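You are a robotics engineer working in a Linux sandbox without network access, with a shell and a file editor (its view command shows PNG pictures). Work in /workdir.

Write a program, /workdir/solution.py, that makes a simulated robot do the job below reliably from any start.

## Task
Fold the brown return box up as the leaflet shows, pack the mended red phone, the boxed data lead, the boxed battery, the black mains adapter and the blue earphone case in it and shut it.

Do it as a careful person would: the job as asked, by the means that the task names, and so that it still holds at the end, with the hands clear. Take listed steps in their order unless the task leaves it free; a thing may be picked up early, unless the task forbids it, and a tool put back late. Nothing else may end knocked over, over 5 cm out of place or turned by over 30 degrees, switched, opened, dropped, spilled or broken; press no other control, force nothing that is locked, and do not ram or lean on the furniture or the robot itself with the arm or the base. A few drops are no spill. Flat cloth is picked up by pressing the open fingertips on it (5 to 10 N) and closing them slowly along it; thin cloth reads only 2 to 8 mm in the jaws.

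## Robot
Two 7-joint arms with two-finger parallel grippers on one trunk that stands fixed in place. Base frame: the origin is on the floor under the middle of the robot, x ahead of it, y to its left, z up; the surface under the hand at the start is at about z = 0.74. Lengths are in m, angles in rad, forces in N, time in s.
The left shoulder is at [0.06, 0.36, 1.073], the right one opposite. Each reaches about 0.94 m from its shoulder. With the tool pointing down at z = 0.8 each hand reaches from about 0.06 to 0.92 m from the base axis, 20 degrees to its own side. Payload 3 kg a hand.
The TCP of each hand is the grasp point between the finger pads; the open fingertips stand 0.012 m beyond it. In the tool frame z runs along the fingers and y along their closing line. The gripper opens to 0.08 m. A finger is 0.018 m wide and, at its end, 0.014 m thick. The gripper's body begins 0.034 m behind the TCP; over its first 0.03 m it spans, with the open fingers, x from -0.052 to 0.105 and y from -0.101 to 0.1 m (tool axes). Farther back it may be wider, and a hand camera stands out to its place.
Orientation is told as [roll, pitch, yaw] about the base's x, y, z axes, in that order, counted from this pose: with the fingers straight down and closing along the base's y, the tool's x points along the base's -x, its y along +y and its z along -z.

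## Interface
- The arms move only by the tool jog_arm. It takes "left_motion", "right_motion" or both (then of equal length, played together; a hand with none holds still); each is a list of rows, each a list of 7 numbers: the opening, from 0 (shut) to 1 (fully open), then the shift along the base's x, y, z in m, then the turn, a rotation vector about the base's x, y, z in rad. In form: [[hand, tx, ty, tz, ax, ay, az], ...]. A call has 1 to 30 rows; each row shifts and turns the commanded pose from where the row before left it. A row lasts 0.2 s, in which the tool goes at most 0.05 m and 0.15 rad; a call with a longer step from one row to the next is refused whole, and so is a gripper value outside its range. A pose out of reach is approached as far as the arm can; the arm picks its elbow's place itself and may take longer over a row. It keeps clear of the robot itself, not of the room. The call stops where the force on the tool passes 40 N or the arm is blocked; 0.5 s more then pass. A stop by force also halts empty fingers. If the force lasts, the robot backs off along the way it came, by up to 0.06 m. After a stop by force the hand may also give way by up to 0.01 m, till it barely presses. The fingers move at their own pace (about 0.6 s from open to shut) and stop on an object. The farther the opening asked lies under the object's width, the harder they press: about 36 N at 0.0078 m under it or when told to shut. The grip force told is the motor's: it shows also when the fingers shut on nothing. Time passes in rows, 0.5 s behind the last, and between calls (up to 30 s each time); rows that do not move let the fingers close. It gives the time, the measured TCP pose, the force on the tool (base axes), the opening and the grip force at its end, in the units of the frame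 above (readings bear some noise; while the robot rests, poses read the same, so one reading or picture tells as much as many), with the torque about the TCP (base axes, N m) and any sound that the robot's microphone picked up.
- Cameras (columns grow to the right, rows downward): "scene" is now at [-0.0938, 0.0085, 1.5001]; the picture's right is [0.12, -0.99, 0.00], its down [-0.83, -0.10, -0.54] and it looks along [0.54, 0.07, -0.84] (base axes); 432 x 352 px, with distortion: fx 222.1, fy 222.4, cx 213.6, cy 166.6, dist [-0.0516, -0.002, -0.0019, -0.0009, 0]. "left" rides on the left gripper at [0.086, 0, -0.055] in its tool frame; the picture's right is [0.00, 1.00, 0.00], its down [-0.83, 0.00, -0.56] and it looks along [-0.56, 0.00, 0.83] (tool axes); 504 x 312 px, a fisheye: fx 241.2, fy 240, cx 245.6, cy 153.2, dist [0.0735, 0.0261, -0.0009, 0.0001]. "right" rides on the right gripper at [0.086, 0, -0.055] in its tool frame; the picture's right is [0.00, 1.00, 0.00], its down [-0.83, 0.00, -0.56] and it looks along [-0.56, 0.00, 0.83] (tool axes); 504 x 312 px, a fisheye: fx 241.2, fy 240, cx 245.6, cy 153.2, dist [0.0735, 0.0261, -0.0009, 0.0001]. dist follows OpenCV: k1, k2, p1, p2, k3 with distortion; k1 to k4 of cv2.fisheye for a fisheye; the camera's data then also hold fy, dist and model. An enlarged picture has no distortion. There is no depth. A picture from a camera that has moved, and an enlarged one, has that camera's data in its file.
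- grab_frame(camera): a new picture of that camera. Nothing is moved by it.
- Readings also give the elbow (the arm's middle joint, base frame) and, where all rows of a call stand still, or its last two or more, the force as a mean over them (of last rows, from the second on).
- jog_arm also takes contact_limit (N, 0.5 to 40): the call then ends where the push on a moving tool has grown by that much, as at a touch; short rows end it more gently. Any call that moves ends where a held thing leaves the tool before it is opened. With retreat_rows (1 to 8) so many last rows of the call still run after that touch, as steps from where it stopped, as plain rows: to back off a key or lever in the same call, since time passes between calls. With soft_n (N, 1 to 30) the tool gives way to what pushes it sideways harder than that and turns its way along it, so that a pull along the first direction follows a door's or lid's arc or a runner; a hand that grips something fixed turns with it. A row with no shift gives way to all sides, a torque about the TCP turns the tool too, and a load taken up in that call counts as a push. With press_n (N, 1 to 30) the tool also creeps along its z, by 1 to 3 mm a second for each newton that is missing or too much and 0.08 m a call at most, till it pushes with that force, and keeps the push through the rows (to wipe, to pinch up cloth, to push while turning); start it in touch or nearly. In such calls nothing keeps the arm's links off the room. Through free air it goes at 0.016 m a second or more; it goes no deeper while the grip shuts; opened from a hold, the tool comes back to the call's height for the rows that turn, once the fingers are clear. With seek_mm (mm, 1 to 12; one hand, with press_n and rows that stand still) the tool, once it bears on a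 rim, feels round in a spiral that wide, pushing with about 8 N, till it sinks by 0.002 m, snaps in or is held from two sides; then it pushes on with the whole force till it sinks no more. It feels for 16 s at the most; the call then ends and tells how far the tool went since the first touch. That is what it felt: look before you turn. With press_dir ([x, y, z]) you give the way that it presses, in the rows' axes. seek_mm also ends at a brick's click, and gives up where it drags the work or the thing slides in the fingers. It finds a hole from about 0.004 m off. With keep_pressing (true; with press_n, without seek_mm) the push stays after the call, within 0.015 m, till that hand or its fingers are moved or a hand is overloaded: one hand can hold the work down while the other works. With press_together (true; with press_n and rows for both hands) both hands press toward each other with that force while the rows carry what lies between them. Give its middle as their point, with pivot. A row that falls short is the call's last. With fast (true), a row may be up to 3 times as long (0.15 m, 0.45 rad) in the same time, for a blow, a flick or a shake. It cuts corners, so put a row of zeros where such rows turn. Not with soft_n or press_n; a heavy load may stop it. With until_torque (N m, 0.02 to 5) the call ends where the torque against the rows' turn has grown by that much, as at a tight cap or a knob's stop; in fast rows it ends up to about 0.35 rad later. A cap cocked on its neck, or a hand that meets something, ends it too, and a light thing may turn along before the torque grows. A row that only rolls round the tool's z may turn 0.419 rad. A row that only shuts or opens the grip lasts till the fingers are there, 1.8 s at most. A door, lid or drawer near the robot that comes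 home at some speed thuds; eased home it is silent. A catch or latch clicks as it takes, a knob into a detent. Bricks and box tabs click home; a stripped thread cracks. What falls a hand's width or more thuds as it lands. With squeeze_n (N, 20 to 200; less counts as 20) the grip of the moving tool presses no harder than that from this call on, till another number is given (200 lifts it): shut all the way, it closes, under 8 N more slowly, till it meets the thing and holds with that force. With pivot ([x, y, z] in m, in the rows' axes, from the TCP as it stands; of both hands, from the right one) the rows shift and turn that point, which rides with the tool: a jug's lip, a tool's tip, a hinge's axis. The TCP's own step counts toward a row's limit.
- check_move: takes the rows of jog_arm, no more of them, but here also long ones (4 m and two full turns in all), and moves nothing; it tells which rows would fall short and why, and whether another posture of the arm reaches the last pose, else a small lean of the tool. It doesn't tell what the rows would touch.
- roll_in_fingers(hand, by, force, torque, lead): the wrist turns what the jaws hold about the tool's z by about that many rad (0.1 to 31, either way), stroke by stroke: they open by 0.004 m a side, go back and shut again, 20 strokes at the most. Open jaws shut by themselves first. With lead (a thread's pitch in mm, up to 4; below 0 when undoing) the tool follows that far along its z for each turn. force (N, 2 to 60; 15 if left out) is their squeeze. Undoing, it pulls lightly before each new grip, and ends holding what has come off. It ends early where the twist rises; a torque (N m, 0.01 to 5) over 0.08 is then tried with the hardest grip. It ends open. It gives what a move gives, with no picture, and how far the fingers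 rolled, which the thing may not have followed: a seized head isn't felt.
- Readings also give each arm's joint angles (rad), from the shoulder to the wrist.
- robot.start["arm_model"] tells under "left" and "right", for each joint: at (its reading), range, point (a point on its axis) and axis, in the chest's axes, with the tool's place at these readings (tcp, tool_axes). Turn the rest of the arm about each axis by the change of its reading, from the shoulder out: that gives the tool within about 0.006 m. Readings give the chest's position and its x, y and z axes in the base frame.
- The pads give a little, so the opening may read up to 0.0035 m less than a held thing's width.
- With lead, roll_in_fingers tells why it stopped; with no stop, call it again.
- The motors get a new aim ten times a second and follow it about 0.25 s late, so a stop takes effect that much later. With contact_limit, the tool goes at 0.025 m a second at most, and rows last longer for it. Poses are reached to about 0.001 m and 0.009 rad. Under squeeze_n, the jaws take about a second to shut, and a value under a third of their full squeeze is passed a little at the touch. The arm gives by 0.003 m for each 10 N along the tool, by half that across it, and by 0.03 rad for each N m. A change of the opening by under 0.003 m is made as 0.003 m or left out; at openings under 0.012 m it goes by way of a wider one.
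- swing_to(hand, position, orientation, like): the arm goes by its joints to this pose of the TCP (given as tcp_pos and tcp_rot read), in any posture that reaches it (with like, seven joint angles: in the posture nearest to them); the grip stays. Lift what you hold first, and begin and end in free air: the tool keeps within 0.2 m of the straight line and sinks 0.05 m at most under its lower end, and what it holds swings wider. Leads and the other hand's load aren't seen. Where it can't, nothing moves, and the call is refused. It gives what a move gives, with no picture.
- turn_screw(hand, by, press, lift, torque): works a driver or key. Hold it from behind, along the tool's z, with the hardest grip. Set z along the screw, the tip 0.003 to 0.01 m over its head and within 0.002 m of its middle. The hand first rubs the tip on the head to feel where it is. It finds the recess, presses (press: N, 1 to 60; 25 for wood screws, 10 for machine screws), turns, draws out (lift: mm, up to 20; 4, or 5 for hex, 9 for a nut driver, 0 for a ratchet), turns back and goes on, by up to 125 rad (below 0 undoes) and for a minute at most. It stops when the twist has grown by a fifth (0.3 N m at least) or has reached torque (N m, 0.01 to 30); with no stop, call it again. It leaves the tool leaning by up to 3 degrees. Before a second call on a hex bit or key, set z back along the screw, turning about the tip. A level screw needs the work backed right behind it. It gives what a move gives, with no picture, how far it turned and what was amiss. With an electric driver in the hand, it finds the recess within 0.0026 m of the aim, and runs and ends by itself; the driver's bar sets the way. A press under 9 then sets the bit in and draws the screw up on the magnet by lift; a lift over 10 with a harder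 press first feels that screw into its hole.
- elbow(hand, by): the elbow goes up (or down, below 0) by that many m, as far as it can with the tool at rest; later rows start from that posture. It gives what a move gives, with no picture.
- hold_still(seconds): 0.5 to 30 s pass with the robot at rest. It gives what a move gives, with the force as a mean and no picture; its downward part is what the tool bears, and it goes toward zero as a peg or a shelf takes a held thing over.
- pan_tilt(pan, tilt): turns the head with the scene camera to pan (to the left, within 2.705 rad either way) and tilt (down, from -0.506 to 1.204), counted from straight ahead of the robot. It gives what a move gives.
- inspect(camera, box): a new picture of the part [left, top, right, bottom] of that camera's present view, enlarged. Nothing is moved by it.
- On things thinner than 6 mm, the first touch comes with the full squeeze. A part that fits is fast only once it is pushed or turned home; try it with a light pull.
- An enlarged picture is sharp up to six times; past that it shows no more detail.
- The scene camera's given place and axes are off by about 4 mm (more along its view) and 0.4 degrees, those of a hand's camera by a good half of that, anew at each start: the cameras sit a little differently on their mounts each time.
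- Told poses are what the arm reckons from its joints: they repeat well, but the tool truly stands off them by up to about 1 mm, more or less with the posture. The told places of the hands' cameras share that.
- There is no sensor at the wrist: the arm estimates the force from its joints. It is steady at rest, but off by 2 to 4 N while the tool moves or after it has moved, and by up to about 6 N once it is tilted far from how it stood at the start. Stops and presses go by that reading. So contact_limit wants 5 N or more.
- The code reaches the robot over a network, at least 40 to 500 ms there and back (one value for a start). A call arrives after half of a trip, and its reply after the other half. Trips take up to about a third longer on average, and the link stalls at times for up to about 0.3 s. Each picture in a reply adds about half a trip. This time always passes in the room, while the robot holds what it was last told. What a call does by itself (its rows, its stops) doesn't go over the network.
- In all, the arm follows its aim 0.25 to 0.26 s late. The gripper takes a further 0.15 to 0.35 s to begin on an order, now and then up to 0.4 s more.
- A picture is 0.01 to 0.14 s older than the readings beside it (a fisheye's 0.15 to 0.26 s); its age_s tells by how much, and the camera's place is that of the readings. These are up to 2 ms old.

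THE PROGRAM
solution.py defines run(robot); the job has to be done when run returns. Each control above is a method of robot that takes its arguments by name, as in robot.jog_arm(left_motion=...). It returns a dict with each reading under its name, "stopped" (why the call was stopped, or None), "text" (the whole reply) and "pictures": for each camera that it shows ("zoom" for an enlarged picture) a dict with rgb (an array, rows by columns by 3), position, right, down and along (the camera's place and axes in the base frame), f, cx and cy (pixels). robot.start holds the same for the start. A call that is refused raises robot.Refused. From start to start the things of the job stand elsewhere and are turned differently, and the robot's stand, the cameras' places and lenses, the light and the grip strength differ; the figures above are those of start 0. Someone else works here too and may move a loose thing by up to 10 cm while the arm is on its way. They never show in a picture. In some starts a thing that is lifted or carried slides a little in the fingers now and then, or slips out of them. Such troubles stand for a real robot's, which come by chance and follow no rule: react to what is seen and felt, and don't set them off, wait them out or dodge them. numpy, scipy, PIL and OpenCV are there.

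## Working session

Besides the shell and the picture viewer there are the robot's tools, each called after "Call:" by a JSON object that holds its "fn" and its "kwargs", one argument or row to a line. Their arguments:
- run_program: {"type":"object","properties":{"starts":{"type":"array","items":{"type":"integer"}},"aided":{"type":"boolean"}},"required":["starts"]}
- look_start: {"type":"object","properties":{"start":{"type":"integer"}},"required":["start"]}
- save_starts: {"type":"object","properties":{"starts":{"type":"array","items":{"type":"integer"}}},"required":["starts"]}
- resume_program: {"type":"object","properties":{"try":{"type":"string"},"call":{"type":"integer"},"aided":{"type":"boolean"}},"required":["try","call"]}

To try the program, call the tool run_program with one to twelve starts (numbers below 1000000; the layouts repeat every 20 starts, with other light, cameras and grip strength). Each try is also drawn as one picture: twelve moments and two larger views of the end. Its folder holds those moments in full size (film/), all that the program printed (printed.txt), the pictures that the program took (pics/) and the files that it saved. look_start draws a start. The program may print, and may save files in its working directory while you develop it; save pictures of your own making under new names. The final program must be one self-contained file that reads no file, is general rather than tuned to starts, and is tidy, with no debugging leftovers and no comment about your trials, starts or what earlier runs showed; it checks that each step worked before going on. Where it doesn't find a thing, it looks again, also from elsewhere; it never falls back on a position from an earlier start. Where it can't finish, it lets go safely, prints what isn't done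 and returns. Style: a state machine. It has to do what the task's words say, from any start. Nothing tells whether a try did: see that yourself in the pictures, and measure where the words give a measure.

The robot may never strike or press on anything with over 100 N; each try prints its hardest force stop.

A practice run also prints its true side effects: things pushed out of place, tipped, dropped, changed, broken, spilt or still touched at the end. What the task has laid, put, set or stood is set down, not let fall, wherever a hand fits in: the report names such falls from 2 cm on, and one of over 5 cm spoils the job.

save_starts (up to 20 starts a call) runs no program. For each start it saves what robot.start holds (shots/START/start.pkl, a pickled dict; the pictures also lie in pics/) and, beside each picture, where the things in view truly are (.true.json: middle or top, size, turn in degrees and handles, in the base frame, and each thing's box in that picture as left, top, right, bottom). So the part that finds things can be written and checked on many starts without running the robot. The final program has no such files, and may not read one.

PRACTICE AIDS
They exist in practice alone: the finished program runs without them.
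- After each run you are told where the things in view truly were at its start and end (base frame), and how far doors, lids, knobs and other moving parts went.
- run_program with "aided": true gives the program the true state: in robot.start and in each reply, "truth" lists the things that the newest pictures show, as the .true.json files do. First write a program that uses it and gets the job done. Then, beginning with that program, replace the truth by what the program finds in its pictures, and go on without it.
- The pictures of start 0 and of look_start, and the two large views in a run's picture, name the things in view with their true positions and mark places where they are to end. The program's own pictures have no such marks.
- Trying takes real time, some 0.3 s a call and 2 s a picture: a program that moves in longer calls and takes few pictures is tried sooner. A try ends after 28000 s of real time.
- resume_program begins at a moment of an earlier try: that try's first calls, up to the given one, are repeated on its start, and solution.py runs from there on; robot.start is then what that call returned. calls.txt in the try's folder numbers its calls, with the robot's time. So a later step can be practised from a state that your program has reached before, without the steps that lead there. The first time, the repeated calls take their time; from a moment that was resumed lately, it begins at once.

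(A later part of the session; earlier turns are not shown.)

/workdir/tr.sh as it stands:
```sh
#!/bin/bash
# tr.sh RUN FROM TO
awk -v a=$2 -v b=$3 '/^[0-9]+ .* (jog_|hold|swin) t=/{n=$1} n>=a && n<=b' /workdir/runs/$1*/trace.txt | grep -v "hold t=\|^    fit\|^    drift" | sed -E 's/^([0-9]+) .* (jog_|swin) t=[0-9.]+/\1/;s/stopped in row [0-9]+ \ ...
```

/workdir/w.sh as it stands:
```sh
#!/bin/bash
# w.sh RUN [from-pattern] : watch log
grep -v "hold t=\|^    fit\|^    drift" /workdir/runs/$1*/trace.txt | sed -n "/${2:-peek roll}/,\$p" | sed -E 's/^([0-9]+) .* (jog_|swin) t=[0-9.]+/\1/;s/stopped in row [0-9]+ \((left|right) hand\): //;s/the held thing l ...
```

Call:
{"fn": "resume_program", "kwargs": {
  "try": "086_start2",
  "call": 248,
  "aided": true
}}

```text
start 2: the program ran to its end; ended at 549 s after 19 calls; force stops 0; side effects: return box is still touched; return box roll is still touched; picture: runs/087_start2/film.png
truly, at the start (base frame, m): brown return box middle [0.523, 0.264, 0.741], turned -9.0 degrees; mended red phone middle [0.376, -0.093, 0.752], turned -90.0 degrees; brown return box inside top [0.523, 0.265, 0.743], turned -9.0 degrees; boxed data lead middle [0.451, -0.075, 0.752], turned -90.0 degrees; boxed battery middle [0.525, -0.113, 0.752], turned -90.0 degrees; black mains adapter middle [0.596, -0.069, 0.754], turned -90.0 degrees; blue earphone case middle [0.646, -0.131, 0.753], turned -90.0 degrees; brown return box left side middle [0.382, 0.287, 0.741], turned to 0.0 degrees (shut 90.0, open 0.0); brown return box front wall middle [0.503, 0.143, 0.741], turned to -0.0 degrees (shut 90.0, open 0.0); brown return box back wall middle [0.543, 0.384, 0.741], turned to -0.0 degrees (shut 90.0,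 open 0.0); brown return box left front ear middle [0.363, 0.171, 0.741], turned to -0.0 degrees (shut 90.0, open 0.0); brown return box left back ear middle [0.402, 0.403, 0.741], turned to 0.0 degrees (shut 90.0, open 0.0); brown return box wall top middle [0.497, 0.11, 0.741], turned to -0.0 degrees (shut 90.0, open 0.0); white charging lead middle [0.617, -0.21, 0.742]; grey goods tray middle [0.508, -0.093, 0.744], turned -90.0 degrees; brown return box inner wall middle [0.491, 0.077, 0.741], turned to -0.0 degrees (shut 90.0, open 0.0)
truly, at the end (base frame, m): brown return box middle [0.517, 0.252, 0.741], turned 0.0 degrees; mended red phone middle [0.376, -0.093, 0.752], turned -90.0 degrees; brown return box inside top [0.517, 0.253, 0.743], turned 0.0 degrees; boxed data lead middle [0.451, -0.075, 0.752], turned -90.0 degrees; boxed battery middle [0.525, -0.113, 0.752], turned -90.0 degrees; black mains adapter middle [0.596, -0.069, 0.754], turned -90.0 degrees; blue earphone case middle [0.646, -0.131, 0.753], turned -90.0 degrees; brown return box right front ear middle [0.6, 0.164, 0.773], turned to 90.3 degrees (shut 90.0, open 0.0); brown return box back wall middle [0.516, 0.374, 0.741], turned to 0.0 degrees (shut 90.0, open 0.0); brown return box front wall middle [0.517, 0.16, 0.772], turned to 90.4 degrees (shut 90.0, open 0.0); brown return box inner wall middle [0.517, 0.168, 0.775], turned to 108.9 degrees (shut 90.0, open 0.0); brown return box left back ear middle [0.433, 0.337, 0.773], turned to 95.3 degrees (shut 90.0, open 0.0); brown return box wall top middle [0.517, 0.164, 0.804], turned to 68.9 degrees (shut 90.0, open 0.0); brown return box right side middle [0.629, 0.253, 0.772], turned to 88.3 degrees (shut 90.0, open 0.0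); brown return box right back ear middle [0.599, 0.338, 0.773], turned to 94.6 degrees (shut 90.0, open 0.0); brown return box left side middle [0.404, 0.251, 0.772], turned to 88.3 degrees (shut 90.0, open 0.0)
truly, parts that move: brown return box left side turns from 90 (shut) to 0 (open) degrees: 0 at the start, 0 to 145.5 on the way, 88.3 at the end; brown return box front wall turns from 90 (shut) to 0 (open) degrees: -0 at the start, -0 to 90.9 on the way, 90.4 at the end; brown return box back wall turns from 90 (shut) to 0 (open) degrees: -0 at the start, -0.7 to 0.7 on the way, 0 at the end; brown return box left front ear turns from 90 (shut) to 0 (open) degrees: -0 at the start, -25.4 to 172 on the way, 98.1 at the end; brown return box left back ear turns from 90 (shut) to 0 (open) degrees: 0 at the start, -25.3 to 172 on the way, 95.3 at the end; brown return box wall top turns from 90 (shut) to 0 (open) degrees: -0 at the start, -1.2 to 73.4 on the way, 68.9 at the end; brown return box inner wall turns from 90 (shut) to 0 (open) degrees: -0 at the start, -0.8 to 111.4 on the way, 108.9 at the end; brown return box left lid wing turns from 90 (shut) to 0 (open) degrees: 0 at the start, 0 to 0 on the way, 0 at the end
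7 roll the front wall over @196
!! 7 roll the front wall over @214: a hand fell short of its aim
   q [0.019, 0.431, 0.086, 2.506, 0.764, 0.244, -0.649] [0.471, 1.117, 0.457, 1.171, -0.356, 1.031, 0.901]
   {'rfe': 90.3, 'fw': 90.4, 'iw': 108.9, 'lbe': 95.3, 'wt': 68.9, 'rs': 88.3, 'rbe': 94.6, 'ls': 88.3}
end state 7/18 calls 215 clock 548.0 real 19
```

```bash
cd /workdir; ./w.sh 087 "^7 roll"
```

```text
7 roll the front wall over @196
197 r[61. -89.1 34.6] F[0. 4. -2.2] w13.6 | fw=89.9 iw=110.9 ls=88.2 rfe=89.6 rs=88.3 wt=67.5 box 2.7 0.6 0.3
201 r[61.1 -89. 34.5] F[-1.5 2.2 2.1] w13.4 | fw=89.9 iw=110.8 ls=88.2 rfe=89.6 rs=88.3 wt=67.5 box 2.7 0.6 0.3
203 r[61.5 -88.6 34.2] F[-3.9 1.8 6.7] w13.4 | fw=89.9 iw=108.7 ls=88.3 rfe=89.6 rs=88.3 wt=69.2 box 2.7 0.6 0.3
205 r[61.5 -88.5 33.9] F[-4.5 0. 10.3] w13.3 | fw=90.0 iw=108.6 ls=88.3 rfe=89.6 rs=88.3 wt=69.3 box 2.7 0.6 0.3
207 r[61.8 -88.2 33.8] F[-7.3 -2.5 14.1] w13.1 | fw=90.1 iw=108.7 ls=88.3 rfe=89.9 rs=88.3 wt=69.3 box 2.7 0.6 0.3
209 r[62.2 -87.7 33.6] F[-8. -2.9 18.] w13.1 | fw=90.4 iw=109.0 ls=88.3 rfe=90.3 rs=88.3 wt=68.9 box 2.7 0.6 0.3
211 r[62.7 -87.4 33.5] F[-9.7 -5.8 23.6] w13.1 | fw=90.4 iw=109.0 ls=88.3 rfe=90.4 rs=88.3 wt=68.9 box 2.7 0.6 0.3
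213 r[63. -87.4 33.6] F[-9.3 -4. 26.2] w13.1 | fw=90.4 iw=108.9 ls=88.3 rfe=90.3 rs=88.3 wt=68.9 box 2.7 0.6 0.3
!! 7 roll the front wall over @214: a hand fell short of its aim
```

```bash
cd /workdir; ./tr.sh 086_start3 298 320 100;  ./tr.sh 086_start3 332 350 100
```

```text
298 l[27.6 310.6 140.1] F[-0.9 -1.1 -0.3] w0.0 r[-180.5 235.5 140.] F[-1.3 -0.6 -0.4] w0.0
299 l[27.8 312.1 100.] F[0.2 -2.6 0.6] w0.0 r[-180.8 235. 100.4] F[-0.1 -1.3 0.8] w0.0
301 l[28.4 312.8 23.6] F[-0.2 -1. 0.6] w0.0
302 l[28.3 312.9 17.5] F[-3.3 -0.5 8.2] w0.0
303 l[28.2 312.9 17.1] F[-5.4 -1. 19.1] w0.0
304 l[28.2 312.9 17.] F[-4.6 -1.1 23.1] w0.0
305 r[-182. 234.6 18.] F[0.8 -1.7 0.6] w0.0
306 r[-181.7 234.7 10.3] F[-0.1 -1.7 0.4] w0.0
307 r[-181.5 234.6 16.2] F[-0.2 -1.5 0.3] w0.0
308 r[-180.3 234.1 13.8] F[-2.5 -0.1 1.2] w0.0
309 r[-180.2 234.2 13.9] F[-6.5 -3. 0.8] w0.0
310 r[-180.2 234.2 13.9] F[-11.2 -1.5 1.1] w0.0
311 r[-180.1 234.2 13.9] F[-13.1 -2.1 1.5] w0.0
312 r[-180.1 234.2 14.] F[-13.9 -2.1 -4.5] w0.0
313 r[-172.2 234.4 24.4] F[0.6 0.5 0.2] w0.0
314 r[-168.8 234.2 32.1] F[0.7 -0.3 -1.4] w0.0
315 r[-163.4 234.4 40.2] F[0.7 -0.9 -0.4] w0.0
316 r[-153.1 234.8 51.3] F[1.6 0.3 -0.1] w0.0
317 r[-177.4 234.3 51.2] F[1.3 -1.2 0.1] w0.0
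318 r[-79.1 217. 30.3] F[-1.4 0.7 2.] w0.0
319 r[-77.7 217.3 24.5] F[0.6 -0.8 2.] w0.0
332 l[28.9 312.8 17.1] F[-4.2 0.8 21.6] w0.0
333 r[-180.4 234.9 18.2] F[1.3 0.3 1.2] w0.0
334 r[-180.4 234.4 10.5] F[1.2 -0.6 0.2] w0.0
335 r[-180.6 234.8 15.9] F[1.3 -2.1 0.6] w0.0
336 r[-178.4 234.4 14.3] F[1.2 -2.7 1.2] w0.0
337 r[-176.6 234.4 14.5] F[0.7 -2.3 1.2] w0.0
338 r[-173.9 235.4 14.2] F[0.8 -0.5 2.2] w0.0
339 r[-173.7 235.3 14.2] F[-1.7 -0.8 2.] w0.0
340 r[-173.5 235.3 14.1] F[-3.4 -1.6 2.1] w0.0
341 r[-173.1 235.3 14.8] F[-6.3 0.6 1.6] w0.0
342 r[-173. 235.3 17.4] F[-7. -1.8 1.] w0.0
343 r[-171.8 235.1 22.5] F[-5.6 -0.2 -1.1] w0.0
344 r[-169.6 234.7 30.] F[-5.8 -1.9 -2.1] w0.0
345 r[-165.9 234.6 38.6] F[-6.7 -0.9 -0.5] w0.0
346 r[-154.9 234.8 53.7] F[-7.1 -2.3 2.8] w0.0
347 r[-175.7 234.6 53.8] F[0.6 -0.6 1.6] w0.0
348 r[-78.8 217.9 30.6] F[-3.3 -0.9 4.2] w0.0
349 r[-76.6 218.2 25.9] F[-1.8 -0.3 3.5] w0.0
```

```bash
cd /workdir; grep -h "good@\|^!!" runs/086_start7/trace.txt | tail -32 | sed 's/array//g' | cut -c1-150; ./tr.sh 086_start7 486 500 120
```

```text
    good@21 red phone scene (([ 474.8, -143.4]), 270) (([ 476., -143.,  752.]), -90.0, 0)
    good@21 data lead scene (([ 551.8, -125.4]), 270) (([ 551., -125.,  752.]), -90.0, 0)
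    good@21 battery scene (([ 627.8, -163.4]), 273) (([ 625., -163.,  752.]), -90.0, 0)
    good@21 mains adapter scene (([ 680.8, -110.4]), 90) (([ 696., -119.,  754.]), -90.0, 0)
    good@21 earphone case scene (([ 746.8, -181.4]), 0) (([ 746., -181.,  753.]), -90.0, 0)
    good@367 red phone scene (([ 474.4, -143.8]), 270) (([ 476., -143.,  752.]), -90.0, 0)
    good@371 red phone right (([ 474.4, -143.8]), 270) (([ 476., -143.,  752.]), -90.0, 0)
    good@404 red phone right (([435.3,  -1.9]), 182) (([480.,   0., 751.]), 2.0, 0)
!! 12 pack the red phone @404: the red phone isn't in its place in the box
    good@410 red phone scene (([493.4,  -0.8]), 2) (([480.,   0., 751.]), 2.0, 0)
    good@412 data lead scene (([ 551.4, -126.8]), 270) (([ 551., -125.,  752.]), -90.0, 0)
    good@416 data lead right (([ 550.4, -124.8]), 270) (([ 551., -125.,  752.]), -90.0, 0)
    good@442 data lead right (([582.3,   1.5]), 180) (([578.,   1., 751.]), -179.0, 0)
    good@445 battery scene (([ 625.4, -163.8]), 270) (([ 625., -163.,  752.]), -90.0, 0)
    good@449 battery right (([ 625.4, -162.8]), 272) (([ 625., -163.,  752.]), -90.0, 0)
    good@475 battery right None (([457.,  74., 751.]), 0.0, 0)
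!! 14 pack the battery @475: the battery isn't in its place in the box
    good@481 battery scene None (([457.,  74., 751.]), 0.0, 0)
    good@485 battery right (([455.4,  73. ]), -1) (([457.,  74., 751.]), 0.0, 0)
    good@487 mains adapter scene (([ 679.4, -110.8]), 91) (([ 696., -119.,  754.]), -90.0, 0)
    good@491 mains adapter right (([ 698.4, -123.8]), 98) (([ 696., -119.,  754.]), -90.0, 0)
    good@495 mains adapter right (([ 700.4, -124.8]), 3) (([ 696., -119.,  754.]), -90.0, 0)
!! 15 pack the mains adapter @499: a finger has landed beside the mains adapter
    good@505 mains adapter scene (([ 679.4, -110.8]), 91) (([ 696., -119.,  754.]), -90.0, 0)
    good@509 mains adapter right (([ 698.4, -124.8]), 98) (([ 696., -119.,  754.]), -90.0, 0)
    good@513 mains adapter right (([ 700.4, -125.8]), 8) (([ 696., -119.,  754.]), -90.0, 0)
!! 15 pack the mains adapter @517: a finger has landed beside the mains adapter
    good@523 mains adapter scene (([ 679.4, -110.8]), 91) (([ 696., -119.,  754.]), -90.0, 0)
    good@527 mains adapter right (([ 698.4, -124.8]), 98) (([ 696., -119.,  754.]), -90.0, 0)
    good@531 mains adapter right (([ 700.4, -125.8]), 2) (([ 696., -119.,  754.]), -90.0, 0)
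!! 15 pack the mains adapter @536: a finger has landed beside the mains adapter
486 r[-84.7 -473.3 270.5] F[0.1 -1. -0.6] w79.6
    good@487 mains adapter scene (array([679.4, -110.8]), 91) (array([696., -119.,  754.]), -90.0, 0)
488 r[153.4 -150.8 129.2] F[1.4 -0.9 -0.3] w52.0
489 r[153.4 -150.3 109.8] F[1.2 -0.8 -0.3] w52.0
    good@491 mains adapter right (array([698.4, -123.8]), 98) (array([696., -119.,  754.]), -90.0, 0)
492 r[171.4 -163.8 129.6] F[1.5 -0. 0.2] w52.0
493 r[172.1 -164.8 110.8] F[1.1 0.3 0.4] w52.0
    good@495 mains adapter right (array([700.4, -124.8]), 3) (array([696., -119.,  754.]), -90.0, 0)
496 r[173.4 -167. 39.3] F[1.6 -0. 0.4] w52.0
497 r[173.5 -167.2 37.4] F[1.2 -0.2 0.2] w52.0
498 r[173.7 -166.9 36.] F[0.4 -1.1 1.9] w51.9
499 r[173.5 -166.9 36.] F[-3.1 -2.3 7.2] w51.8
!! 15 pack the mains adapter @499: a finger has landed beside the mains adapter
500 r[173.3 -166.8 36.] F[0.7 -0.9 -0.4] w72.0
```

```bash
cd /workdir; ls; wc -l src/*; cat src/a_motion.py src/b_box.py
```

```text
_t.py
build.py
dev_hook.py
dv.py
kin.py
last.sh
lib.py
mk.sh
mont.py
pics
py
runs
shots
sm.py
solution.py
src
src_082
start0
t_bench.py
t_cal.py
t_crease.py
t_crease2.py
t_goods.py
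t_moved.py
t_out.py
tr.sh
v
vis.py
w.sh
x1.py
  228 src/a_motion.py
  108 src/b_box.py
  249 src/c_vision.py
  122 src/d_bench.py
   39 src/e_eyes.py
  152 src/f_folds.py
  351 src/g_job.py
   19 src/h_run.py
 1268 total
"""Fold the return box, pack the five goods in it and shut it.

Lengths are in mm, angles in degrees, and heights count from the table top.
The box frame has its origin in the middle of the box's base: v runs towards
the lid, u across it and away from the robot.
"""
from contextlib import suppress

import cv2
import numpy as np
from scipy.optimize import least_squares
from scipy.spatial.transform import Rotation

HANDS = ("left", "right")
TABLE_Z = 740.0
FINGERS_DOWN = np.diag([-1.0, 1.0, -1.0])
UP = np.array([0.0, 0.0, 1.0])
TIP = 12.2            # from the TCP to the fingertips
FINGER = 12.5         # thickness of a fingertip
BODY_END = 101.0      # half length of the gripper's body
BODY_FOOT = 35.3      # from the TCP up to the gripper's body
PARK = {"left": ((420, 560, 270), 135), "right": ((450, -440, 270), 225)}
PARK_POSTURE = {"left": [-0.5, -0.35, 0.0, 2.6, 0.0, 0.9, -1.3],
                "right": [-0.2, -0.35, 0.0, 2.6, 0.0, 0.9, -1.0]}
MID_AZIMUTH = {"left": 115, "right": 245}


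class Setback(Exception):
    """A step did not go as planned."""


class Slip(Setback):
    """What the jaws held has left them."""


def require(condition, complaint):
    if not condition:
        raise Setback(complaint)


def vec(*values):
    return np.array(values, float)


def sin(angle):
    return np.sin(np.radians(angle))


def cos(angle):
    return np.cos(np.radians(angle))


def spin(axis, angle):
    return Rotation.from_euler(axis, angle, degrees=True).as_matrix()


def wrap(angle, middle=0.0):
    return (angle - middle + 180) % 360 - 180 + middle


class Frame:
    """A place and a heading on the table."""

    def __init__(self, x=0.0, y=0.0, yaw=0.0):
        self.x, self.y, self.yaw = x, y, yaw
        self.origin = vec(x, y, 0)
        self.axes = spin("z", yaw)

    def point(self, local):
        return self.origin + np.asarray(local, float) @ self.axes.T

    def local(self, point):
        return (point - self.origin) @ self.axes

    def tool(self, azimuth, lean=0, roll=0):
        """Fingers down, with the camera's side towards `azimuth`.

        `lean` tips the wrist away from that side, `roll` tips it along the closing line.
        """
        return self.axes @ spin("z", azimuth - 180) @ spin("x", -roll) @ spin("y", lean) @ FINGERS_DOWN

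    def at(self, local, rot=None, gap=None):
        """A waypoint; the tool's orientation and the jaws' gap stay as they are unless given."""
        return self.point(local), rot, gap


BASE = Frame()


class Arms:
    """Both arms, moved through waypoints."""

    def __init__(self, robot):
        self.robot = robot
        self.reading = robot.start
        self.clicks = 0
        self.aim = {}
        self.gap = {hand: self.width(hand) for hand in HANDS}
        self.resync(*HANDS)

    def pos(self, hand):
        return np.array(self.reading[hand + "_tcp_pos"]) * 1000 - UP * TABLE_Z

    def rot(self, hand):
        return Rotation.from_euler("xyz", self.reading[hand + "_tcp_rot"]).as_matrix() @ FINGERS_DOWN

    def force(self, hand):
        return np.array(self.reading[hand + "_force"])

    def width(self, hand):
        return self.reading[hand + "_width"] * 1000

    def clearance(self, hand):
        """The TCP's height when the shut fingertips, as they are tilted, touch the table."""
        return np.abs(self.aim[hand][1][2]) @ (8, 12, TIP)

    def resync(self, *hands):
        for hand in hands:
            self.aim[hand] = self.pos(hand), self.rot(hand)

    def _note(self, reading):
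        self.reading = reading
        self.clicks += reading["text"].count("click")

    def wait(self, seconds=0.5):
        parts = int(np.ceil(seconds / 30))
        for _ in range(parts):
            self._note(self.robot.hold_still(seconds=seconds / parts))

    def _rows(self, paths, step, turn):
        """Cut the paths into rows of jog_arm, with both hands in step."""
        aim = {hand: self.aim[hand] for hand in paths}
        rows = {hand: [] for hand in paths}
        for k in range(max(map(len, paths.values()))):
            legs, count = {}, 1
            for hand, path in paths.items():
                pos, rot, gap = path[min(k, len(path) - 1)]
                pos = aim[hand][0] if pos is None else pos
                rot = aim[hand][1] if rot is None else rot
                self.gap[hand] = self.gap[hand] if gap is None else gap
                shift = pos - aim[hand][0]
                twist = Rotation.from_matrix(rot @ aim[hand][1].T).as_rotvec()
                count = max(count, np.linalg.norm(shift) / step, np.degrees(np.linalg.norm(twist)) / turn)
                legs[hand] = np.r_[shift / 1000, twist]
                aim[hand] = pos, rot
            count = int(np.ceil(count))
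            for hand in paths:
                opening = float(np.clip(self.gap[hand] / 80, 0, 1))
                rows[hand] += [[opening, *(legs[hand] / count).tolist()]] * count
        return rows

    def move(self, step=40, turn=7.5, squeeze=None, **paths):
        """Play the paths given as left= and right=; raises Setback if a hand doesn't get through."""
        rows = self._rows(paths, step, turn)
        options = {} if squeeze is None else {"squeeze_n": squeeze}
        for first in range(0, len(next(iter(rows.values()))), 30):
            part = {hand: rows[hand][first:first + 30] for hand in rows}
            self._note(self.robot.jog_arm(**{hand + "_motion": part[hand] for hand in part}, **options))
            for hand in part:
                pos, rot = self.aim[hand]
                for row in np.array(part[hand]):
                    pos, rot = pos + row[1:4] * 1000, Rotation.from_rotvec(row[4:]).as_matrix() @ rot
                self.aim[hand] = pos, rot
            why = self.reading["stopped"]
            if not why and any(np.linalg.norm(self.pos(hand) - self.aim[hand][0]) > 16 for hand in part):
                why = "a hand fell short of its aim"
            if why:
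                self.resync(*HANDS)
                raise Slip(why) if "held thing" in why else Setback(why)

    def go(self, hand, *path, **options):
        self.move(**{hand: path}, **options)

    def jaws(self, hand, gap, squeeze=None, pos=None):
        """Set the jaws' gap, wait till the fingers are at rest and tell the width that they reached."""
        with suppress(Slip):
            self.go(hand, (pos, None, gap), squeeze=squeeze)
        for _ in range(6):
            before = self.width(hand)
            if abs(before - gap) < 1:
                break
            self.wait()
            if abs(self.width(hand) - before) < 0.3:
                break
        return self.width(hand)

    def lower(self, hand, height, force=6):
        """Go down to that height in short steps, or till something bears the hand; tells whether it did."""
        rest = self.force(hand)
        x, y, top = self.aim[hand][0]
        for z in np.linspace(top, height, int(np.ceil((top - height) / 2.5)) + 1)[1:]:
            self.go(hand, BASE.at((x, y, z)))
            if (self.force(hand) - rest)[2] > force:
                return True
        return False

    def _route(self, hand, goal, height):
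        """Up and across to above the goal, turning the wrist the way that its joint allows."""
        pos, rot = self.aim[hand]
        azimuths = [wrap(np.degrees(np.arctan2(r[1, 0], r[0, 0])), MID_AZIMUTH[hand]) for r in (rot, goal[1])]
        start, end = vec(*pos[:2], max(pos[2], height)), vec(*goal[0][:2], max(goal[0][2], height))
        return [(start, None, None), ((start + end) / 2, BASE.tool(np.mean(azimuths)), None), (end, goal[1], goal[2])]

    def travel(self, height=150, **goals):
        self.move(step=45, **{hand: self._route(hand, goal, height) for hand, goal in goals.items()})
        self.resync(*goals)      # the robot shifts its own aim whenever it lets go of something
        if any(np.linalg.norm(self.pos(hand) - goal[0]) > 2 for hand, goal in goals.items()):
            self.move(step=20, **{hand: [goal] for hand, goal in goals.items()})

    def swing(self, hand, goal, posture):
        """Go to the goal by the joints, into the posture nearest to the given one."""
        pos, rot, _ = goal
        for _ in range(3):
            with suppress(self.robot.Refused):
                self._note(self.robot.swing_to(
                    hand=hand, position=((pos + UP * TABLE_Z) / 1000).tolist(), like=list(posture),
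                    orientation=Rotation.from_matrix(rot @ FINGERS_DOWN).as_euler("xyz").tolist()))
                self.resync(hand)
                return self.go(hand, goal)
        raise Setback(f"the {hand} arm finds no way into its posture")

    def park(self, *hands, height=150):
        """Take the hands out of the scene camera's view, with the elbows up."""
        goals = {hand: BASE.at(PARK[hand][0], BASE.tool(PARK[hand][1])) for hand in hands or HANDS}
        self.travel(height, **goals)
        for hand, goal in goals.items():
            if abs(self.reading[hand + "_joint angles"][2]) > 0.5:
                self.swing(hand, goal, PARK_POSTURE[hand])


# ---------------------------------------------------------------- the box

CARD = 3.0
SIDE_U, WALL_V, EAR_V, WING_U = 111.5, 91.5, 88.5, 105.5
LID_V, FLAP_V = 153.0, 325.0
WALL, WING, FLAP = 61.5, 55.7, 56.0      # from a panel's crease to its free edge
RIM = 64.0                               # height of the folded walls
SIGN = {"near": -1, "far": 1, "front": -1, "back": 1}
LATCHED = {"front wall": 89.6, "wall top": 79.5, "inner wall": 100, "near side": 88.7, "far side": 88.7,
           "near front ear": 89.6, "far front ear": 89.6}
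SHUT = {"back wall": 88, "lid": 92, "flap": 87, "near wing": 88, "far wing": 88}
AJAR = {"back wall": 44, "lid": 42, "flap": 60}


class Panel:
    """One panel of the flat blank, hinged on its parent."""

    def __init__(self, parent, hinge, outward, outline):
        self.parent = parent
        self.hinge = vec(*hinge, CARD / 2)
        self.axis = np.cross(vec(*outward, 0), UP)
        corners = np.array([(u, v, CARD / 2) for u, v in outline])
        if np.cross(corners, np.roll(corners, -1, 0))[:, 2].sum() < 0:
            corners = corners[::-1]
        self.corners = corners
        edges = np.roll(corners, -1, 0) - corners
        lengths = np.linalg.norm(edges, axis=1)
        self.edge_normals = np.cross(edges / lengths[:, None], UP)
        counts = np.round(lengths / 6).astype(int)
        self.points = np.concatenate([corner + np.outer((np.arange(n) + 0.5) / n, edge)
                                      for corner, edge, n in zip(corners, edges, counts)])
        self.normals = np.repeat(self.edge_normals, counts, 0)

    def covers(self, points):
        return (points @ self.edge_normals.T < (self.corners * self.edge_normals).sum(1)).all(1)


def blank_panels():
    def strip(half, v0, v1):
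        return [(-half, v0), (half, v0), (half, v1), (-half, v1)]

    panels = {
        "base": Panel(None, (0, 0), (1, 0), strip(SIDE_U, -WALL_V, WALL_V)),
        "front wall": Panel("base", (0, -WALL_V), (0, -1), strip(113, -WALL_V, -152.7)),
        "wall top": Panel("front wall", (0, -152.7), (0, -1), strip(109, -151.2, -161)),
        "inner wall": Panel("wall top", (0, -159.5), (0, -1), [(-109, -159.5), (109, -159.5), (106.5, -219.7), (-106.5, -219.7)]),
        "back wall": Panel("base", (0, WALL_V), (0, 1), strip(111, WALL_V, LID_V)),
        "lid": Panel("back wall", (0, LID_V), (0, 1), strip(WING_U, LID_V, FLAP_V)),
        "flap": Panel("lid", (0, FLAP_V), (0, 1), [(-103.5, FLAP_V), (103.5, FLAP_V), (91, 381), (-91, 381)]),
    }
    wing = [(0, 160), (11.5, 162.5), (23.5, 170.5), (35.5, 183), (46, 200.5), (WING, 220), (WING, 301.5), (0, 322.3)]
    for side in ("near", "far"):
        s = SIGN[side]
        panels[f"{side} side"] = Panel("base", (s * SIDE_U, 0), (s, 0), [
            (s * u, v) for u, v in [(SIDE_U, -EAR_V), (173, -EAR_V), (173, EAR_V), (SIDE_U, EAR_V)]])
        panels[f"{side} wing"] = Panel("lid", (s * WING_U, 0), (s, 0), [(s * (WING_U + d), v) for d, v in wing])
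        for end in ("front", "back"):
            e = SIGN[end]
            panels[f"{side} {end} ear"] = Panel(f"{side} side", (0, e * EAR_V), (0, e), [
                (s * u, e * v) for u, v in [(115, EAR_V), (171, EAR_V), (171, 129), (161, 149), (115, 149)]])
    for name, panel in panels.items():
        joined = [other for key, other in panels.items() if key == panel.parent or other.parent == name]
        panel.cut = ~np.any([other.covers(panel.points + 2 * panel.normals) for other in joined], 0)
    return panels


PANELS = blank_panels()


class Box(Frame):
    """The box's place on the table and the angles of its creases."""

    def __init__(self, x, y, yaw, angles=None):
        super().__init__(x, y, yaw)
        self.angles = dict(angles or dict.fromkeys(PANELS, 0.0))

    def moved(self, x, y, yaw):
        return Box(x, y, yaw, self.angles)

    def folded(self, angles):
        return Box(self.x, self.y, self.yaw, {**self.angles, **angles})

    def is_latched(self):
        return LATCHED.items() <= self.angles.items()

    def loose_creases(self):
        return [name for name, angle in self.angles.items() if abs(angle) > 2 and not (self.is_latched() and name in LATCHED)]

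    def placements(self):
        """For each panel, the rotation and shift that take it from the flat blank to its place."""
        placed = {None: (self.axes, self.origin)}
        for name, panel in PANELS.items():
            rot, shift = placed[panel.parent]
            fold = cv2.Rodrigues(panel.axis * np.radians(self.angles[name]))[0]
            placed[name] = rot @ fold, shift + rot @ (panel.hinge - fold @ panel.hinge)
        del placed[None]
        return placed

    def faces(self, eye):
        """As placements, for that face of each panel which is turned to the eye."""
        return {name: (rot, shift + rot[:, 2] * np.sign((eye - shift - rot @ PANELS[name].hinge) @ rot[:, 2]) * CARD / 2)
                for name, (rot, shift) in self.placements().items()}

    def corners(self):
        return np.concatenate([PANELS[name].corners @ rot.T + shift
                               for name, (rot, shift) in self.placements().items()])
```

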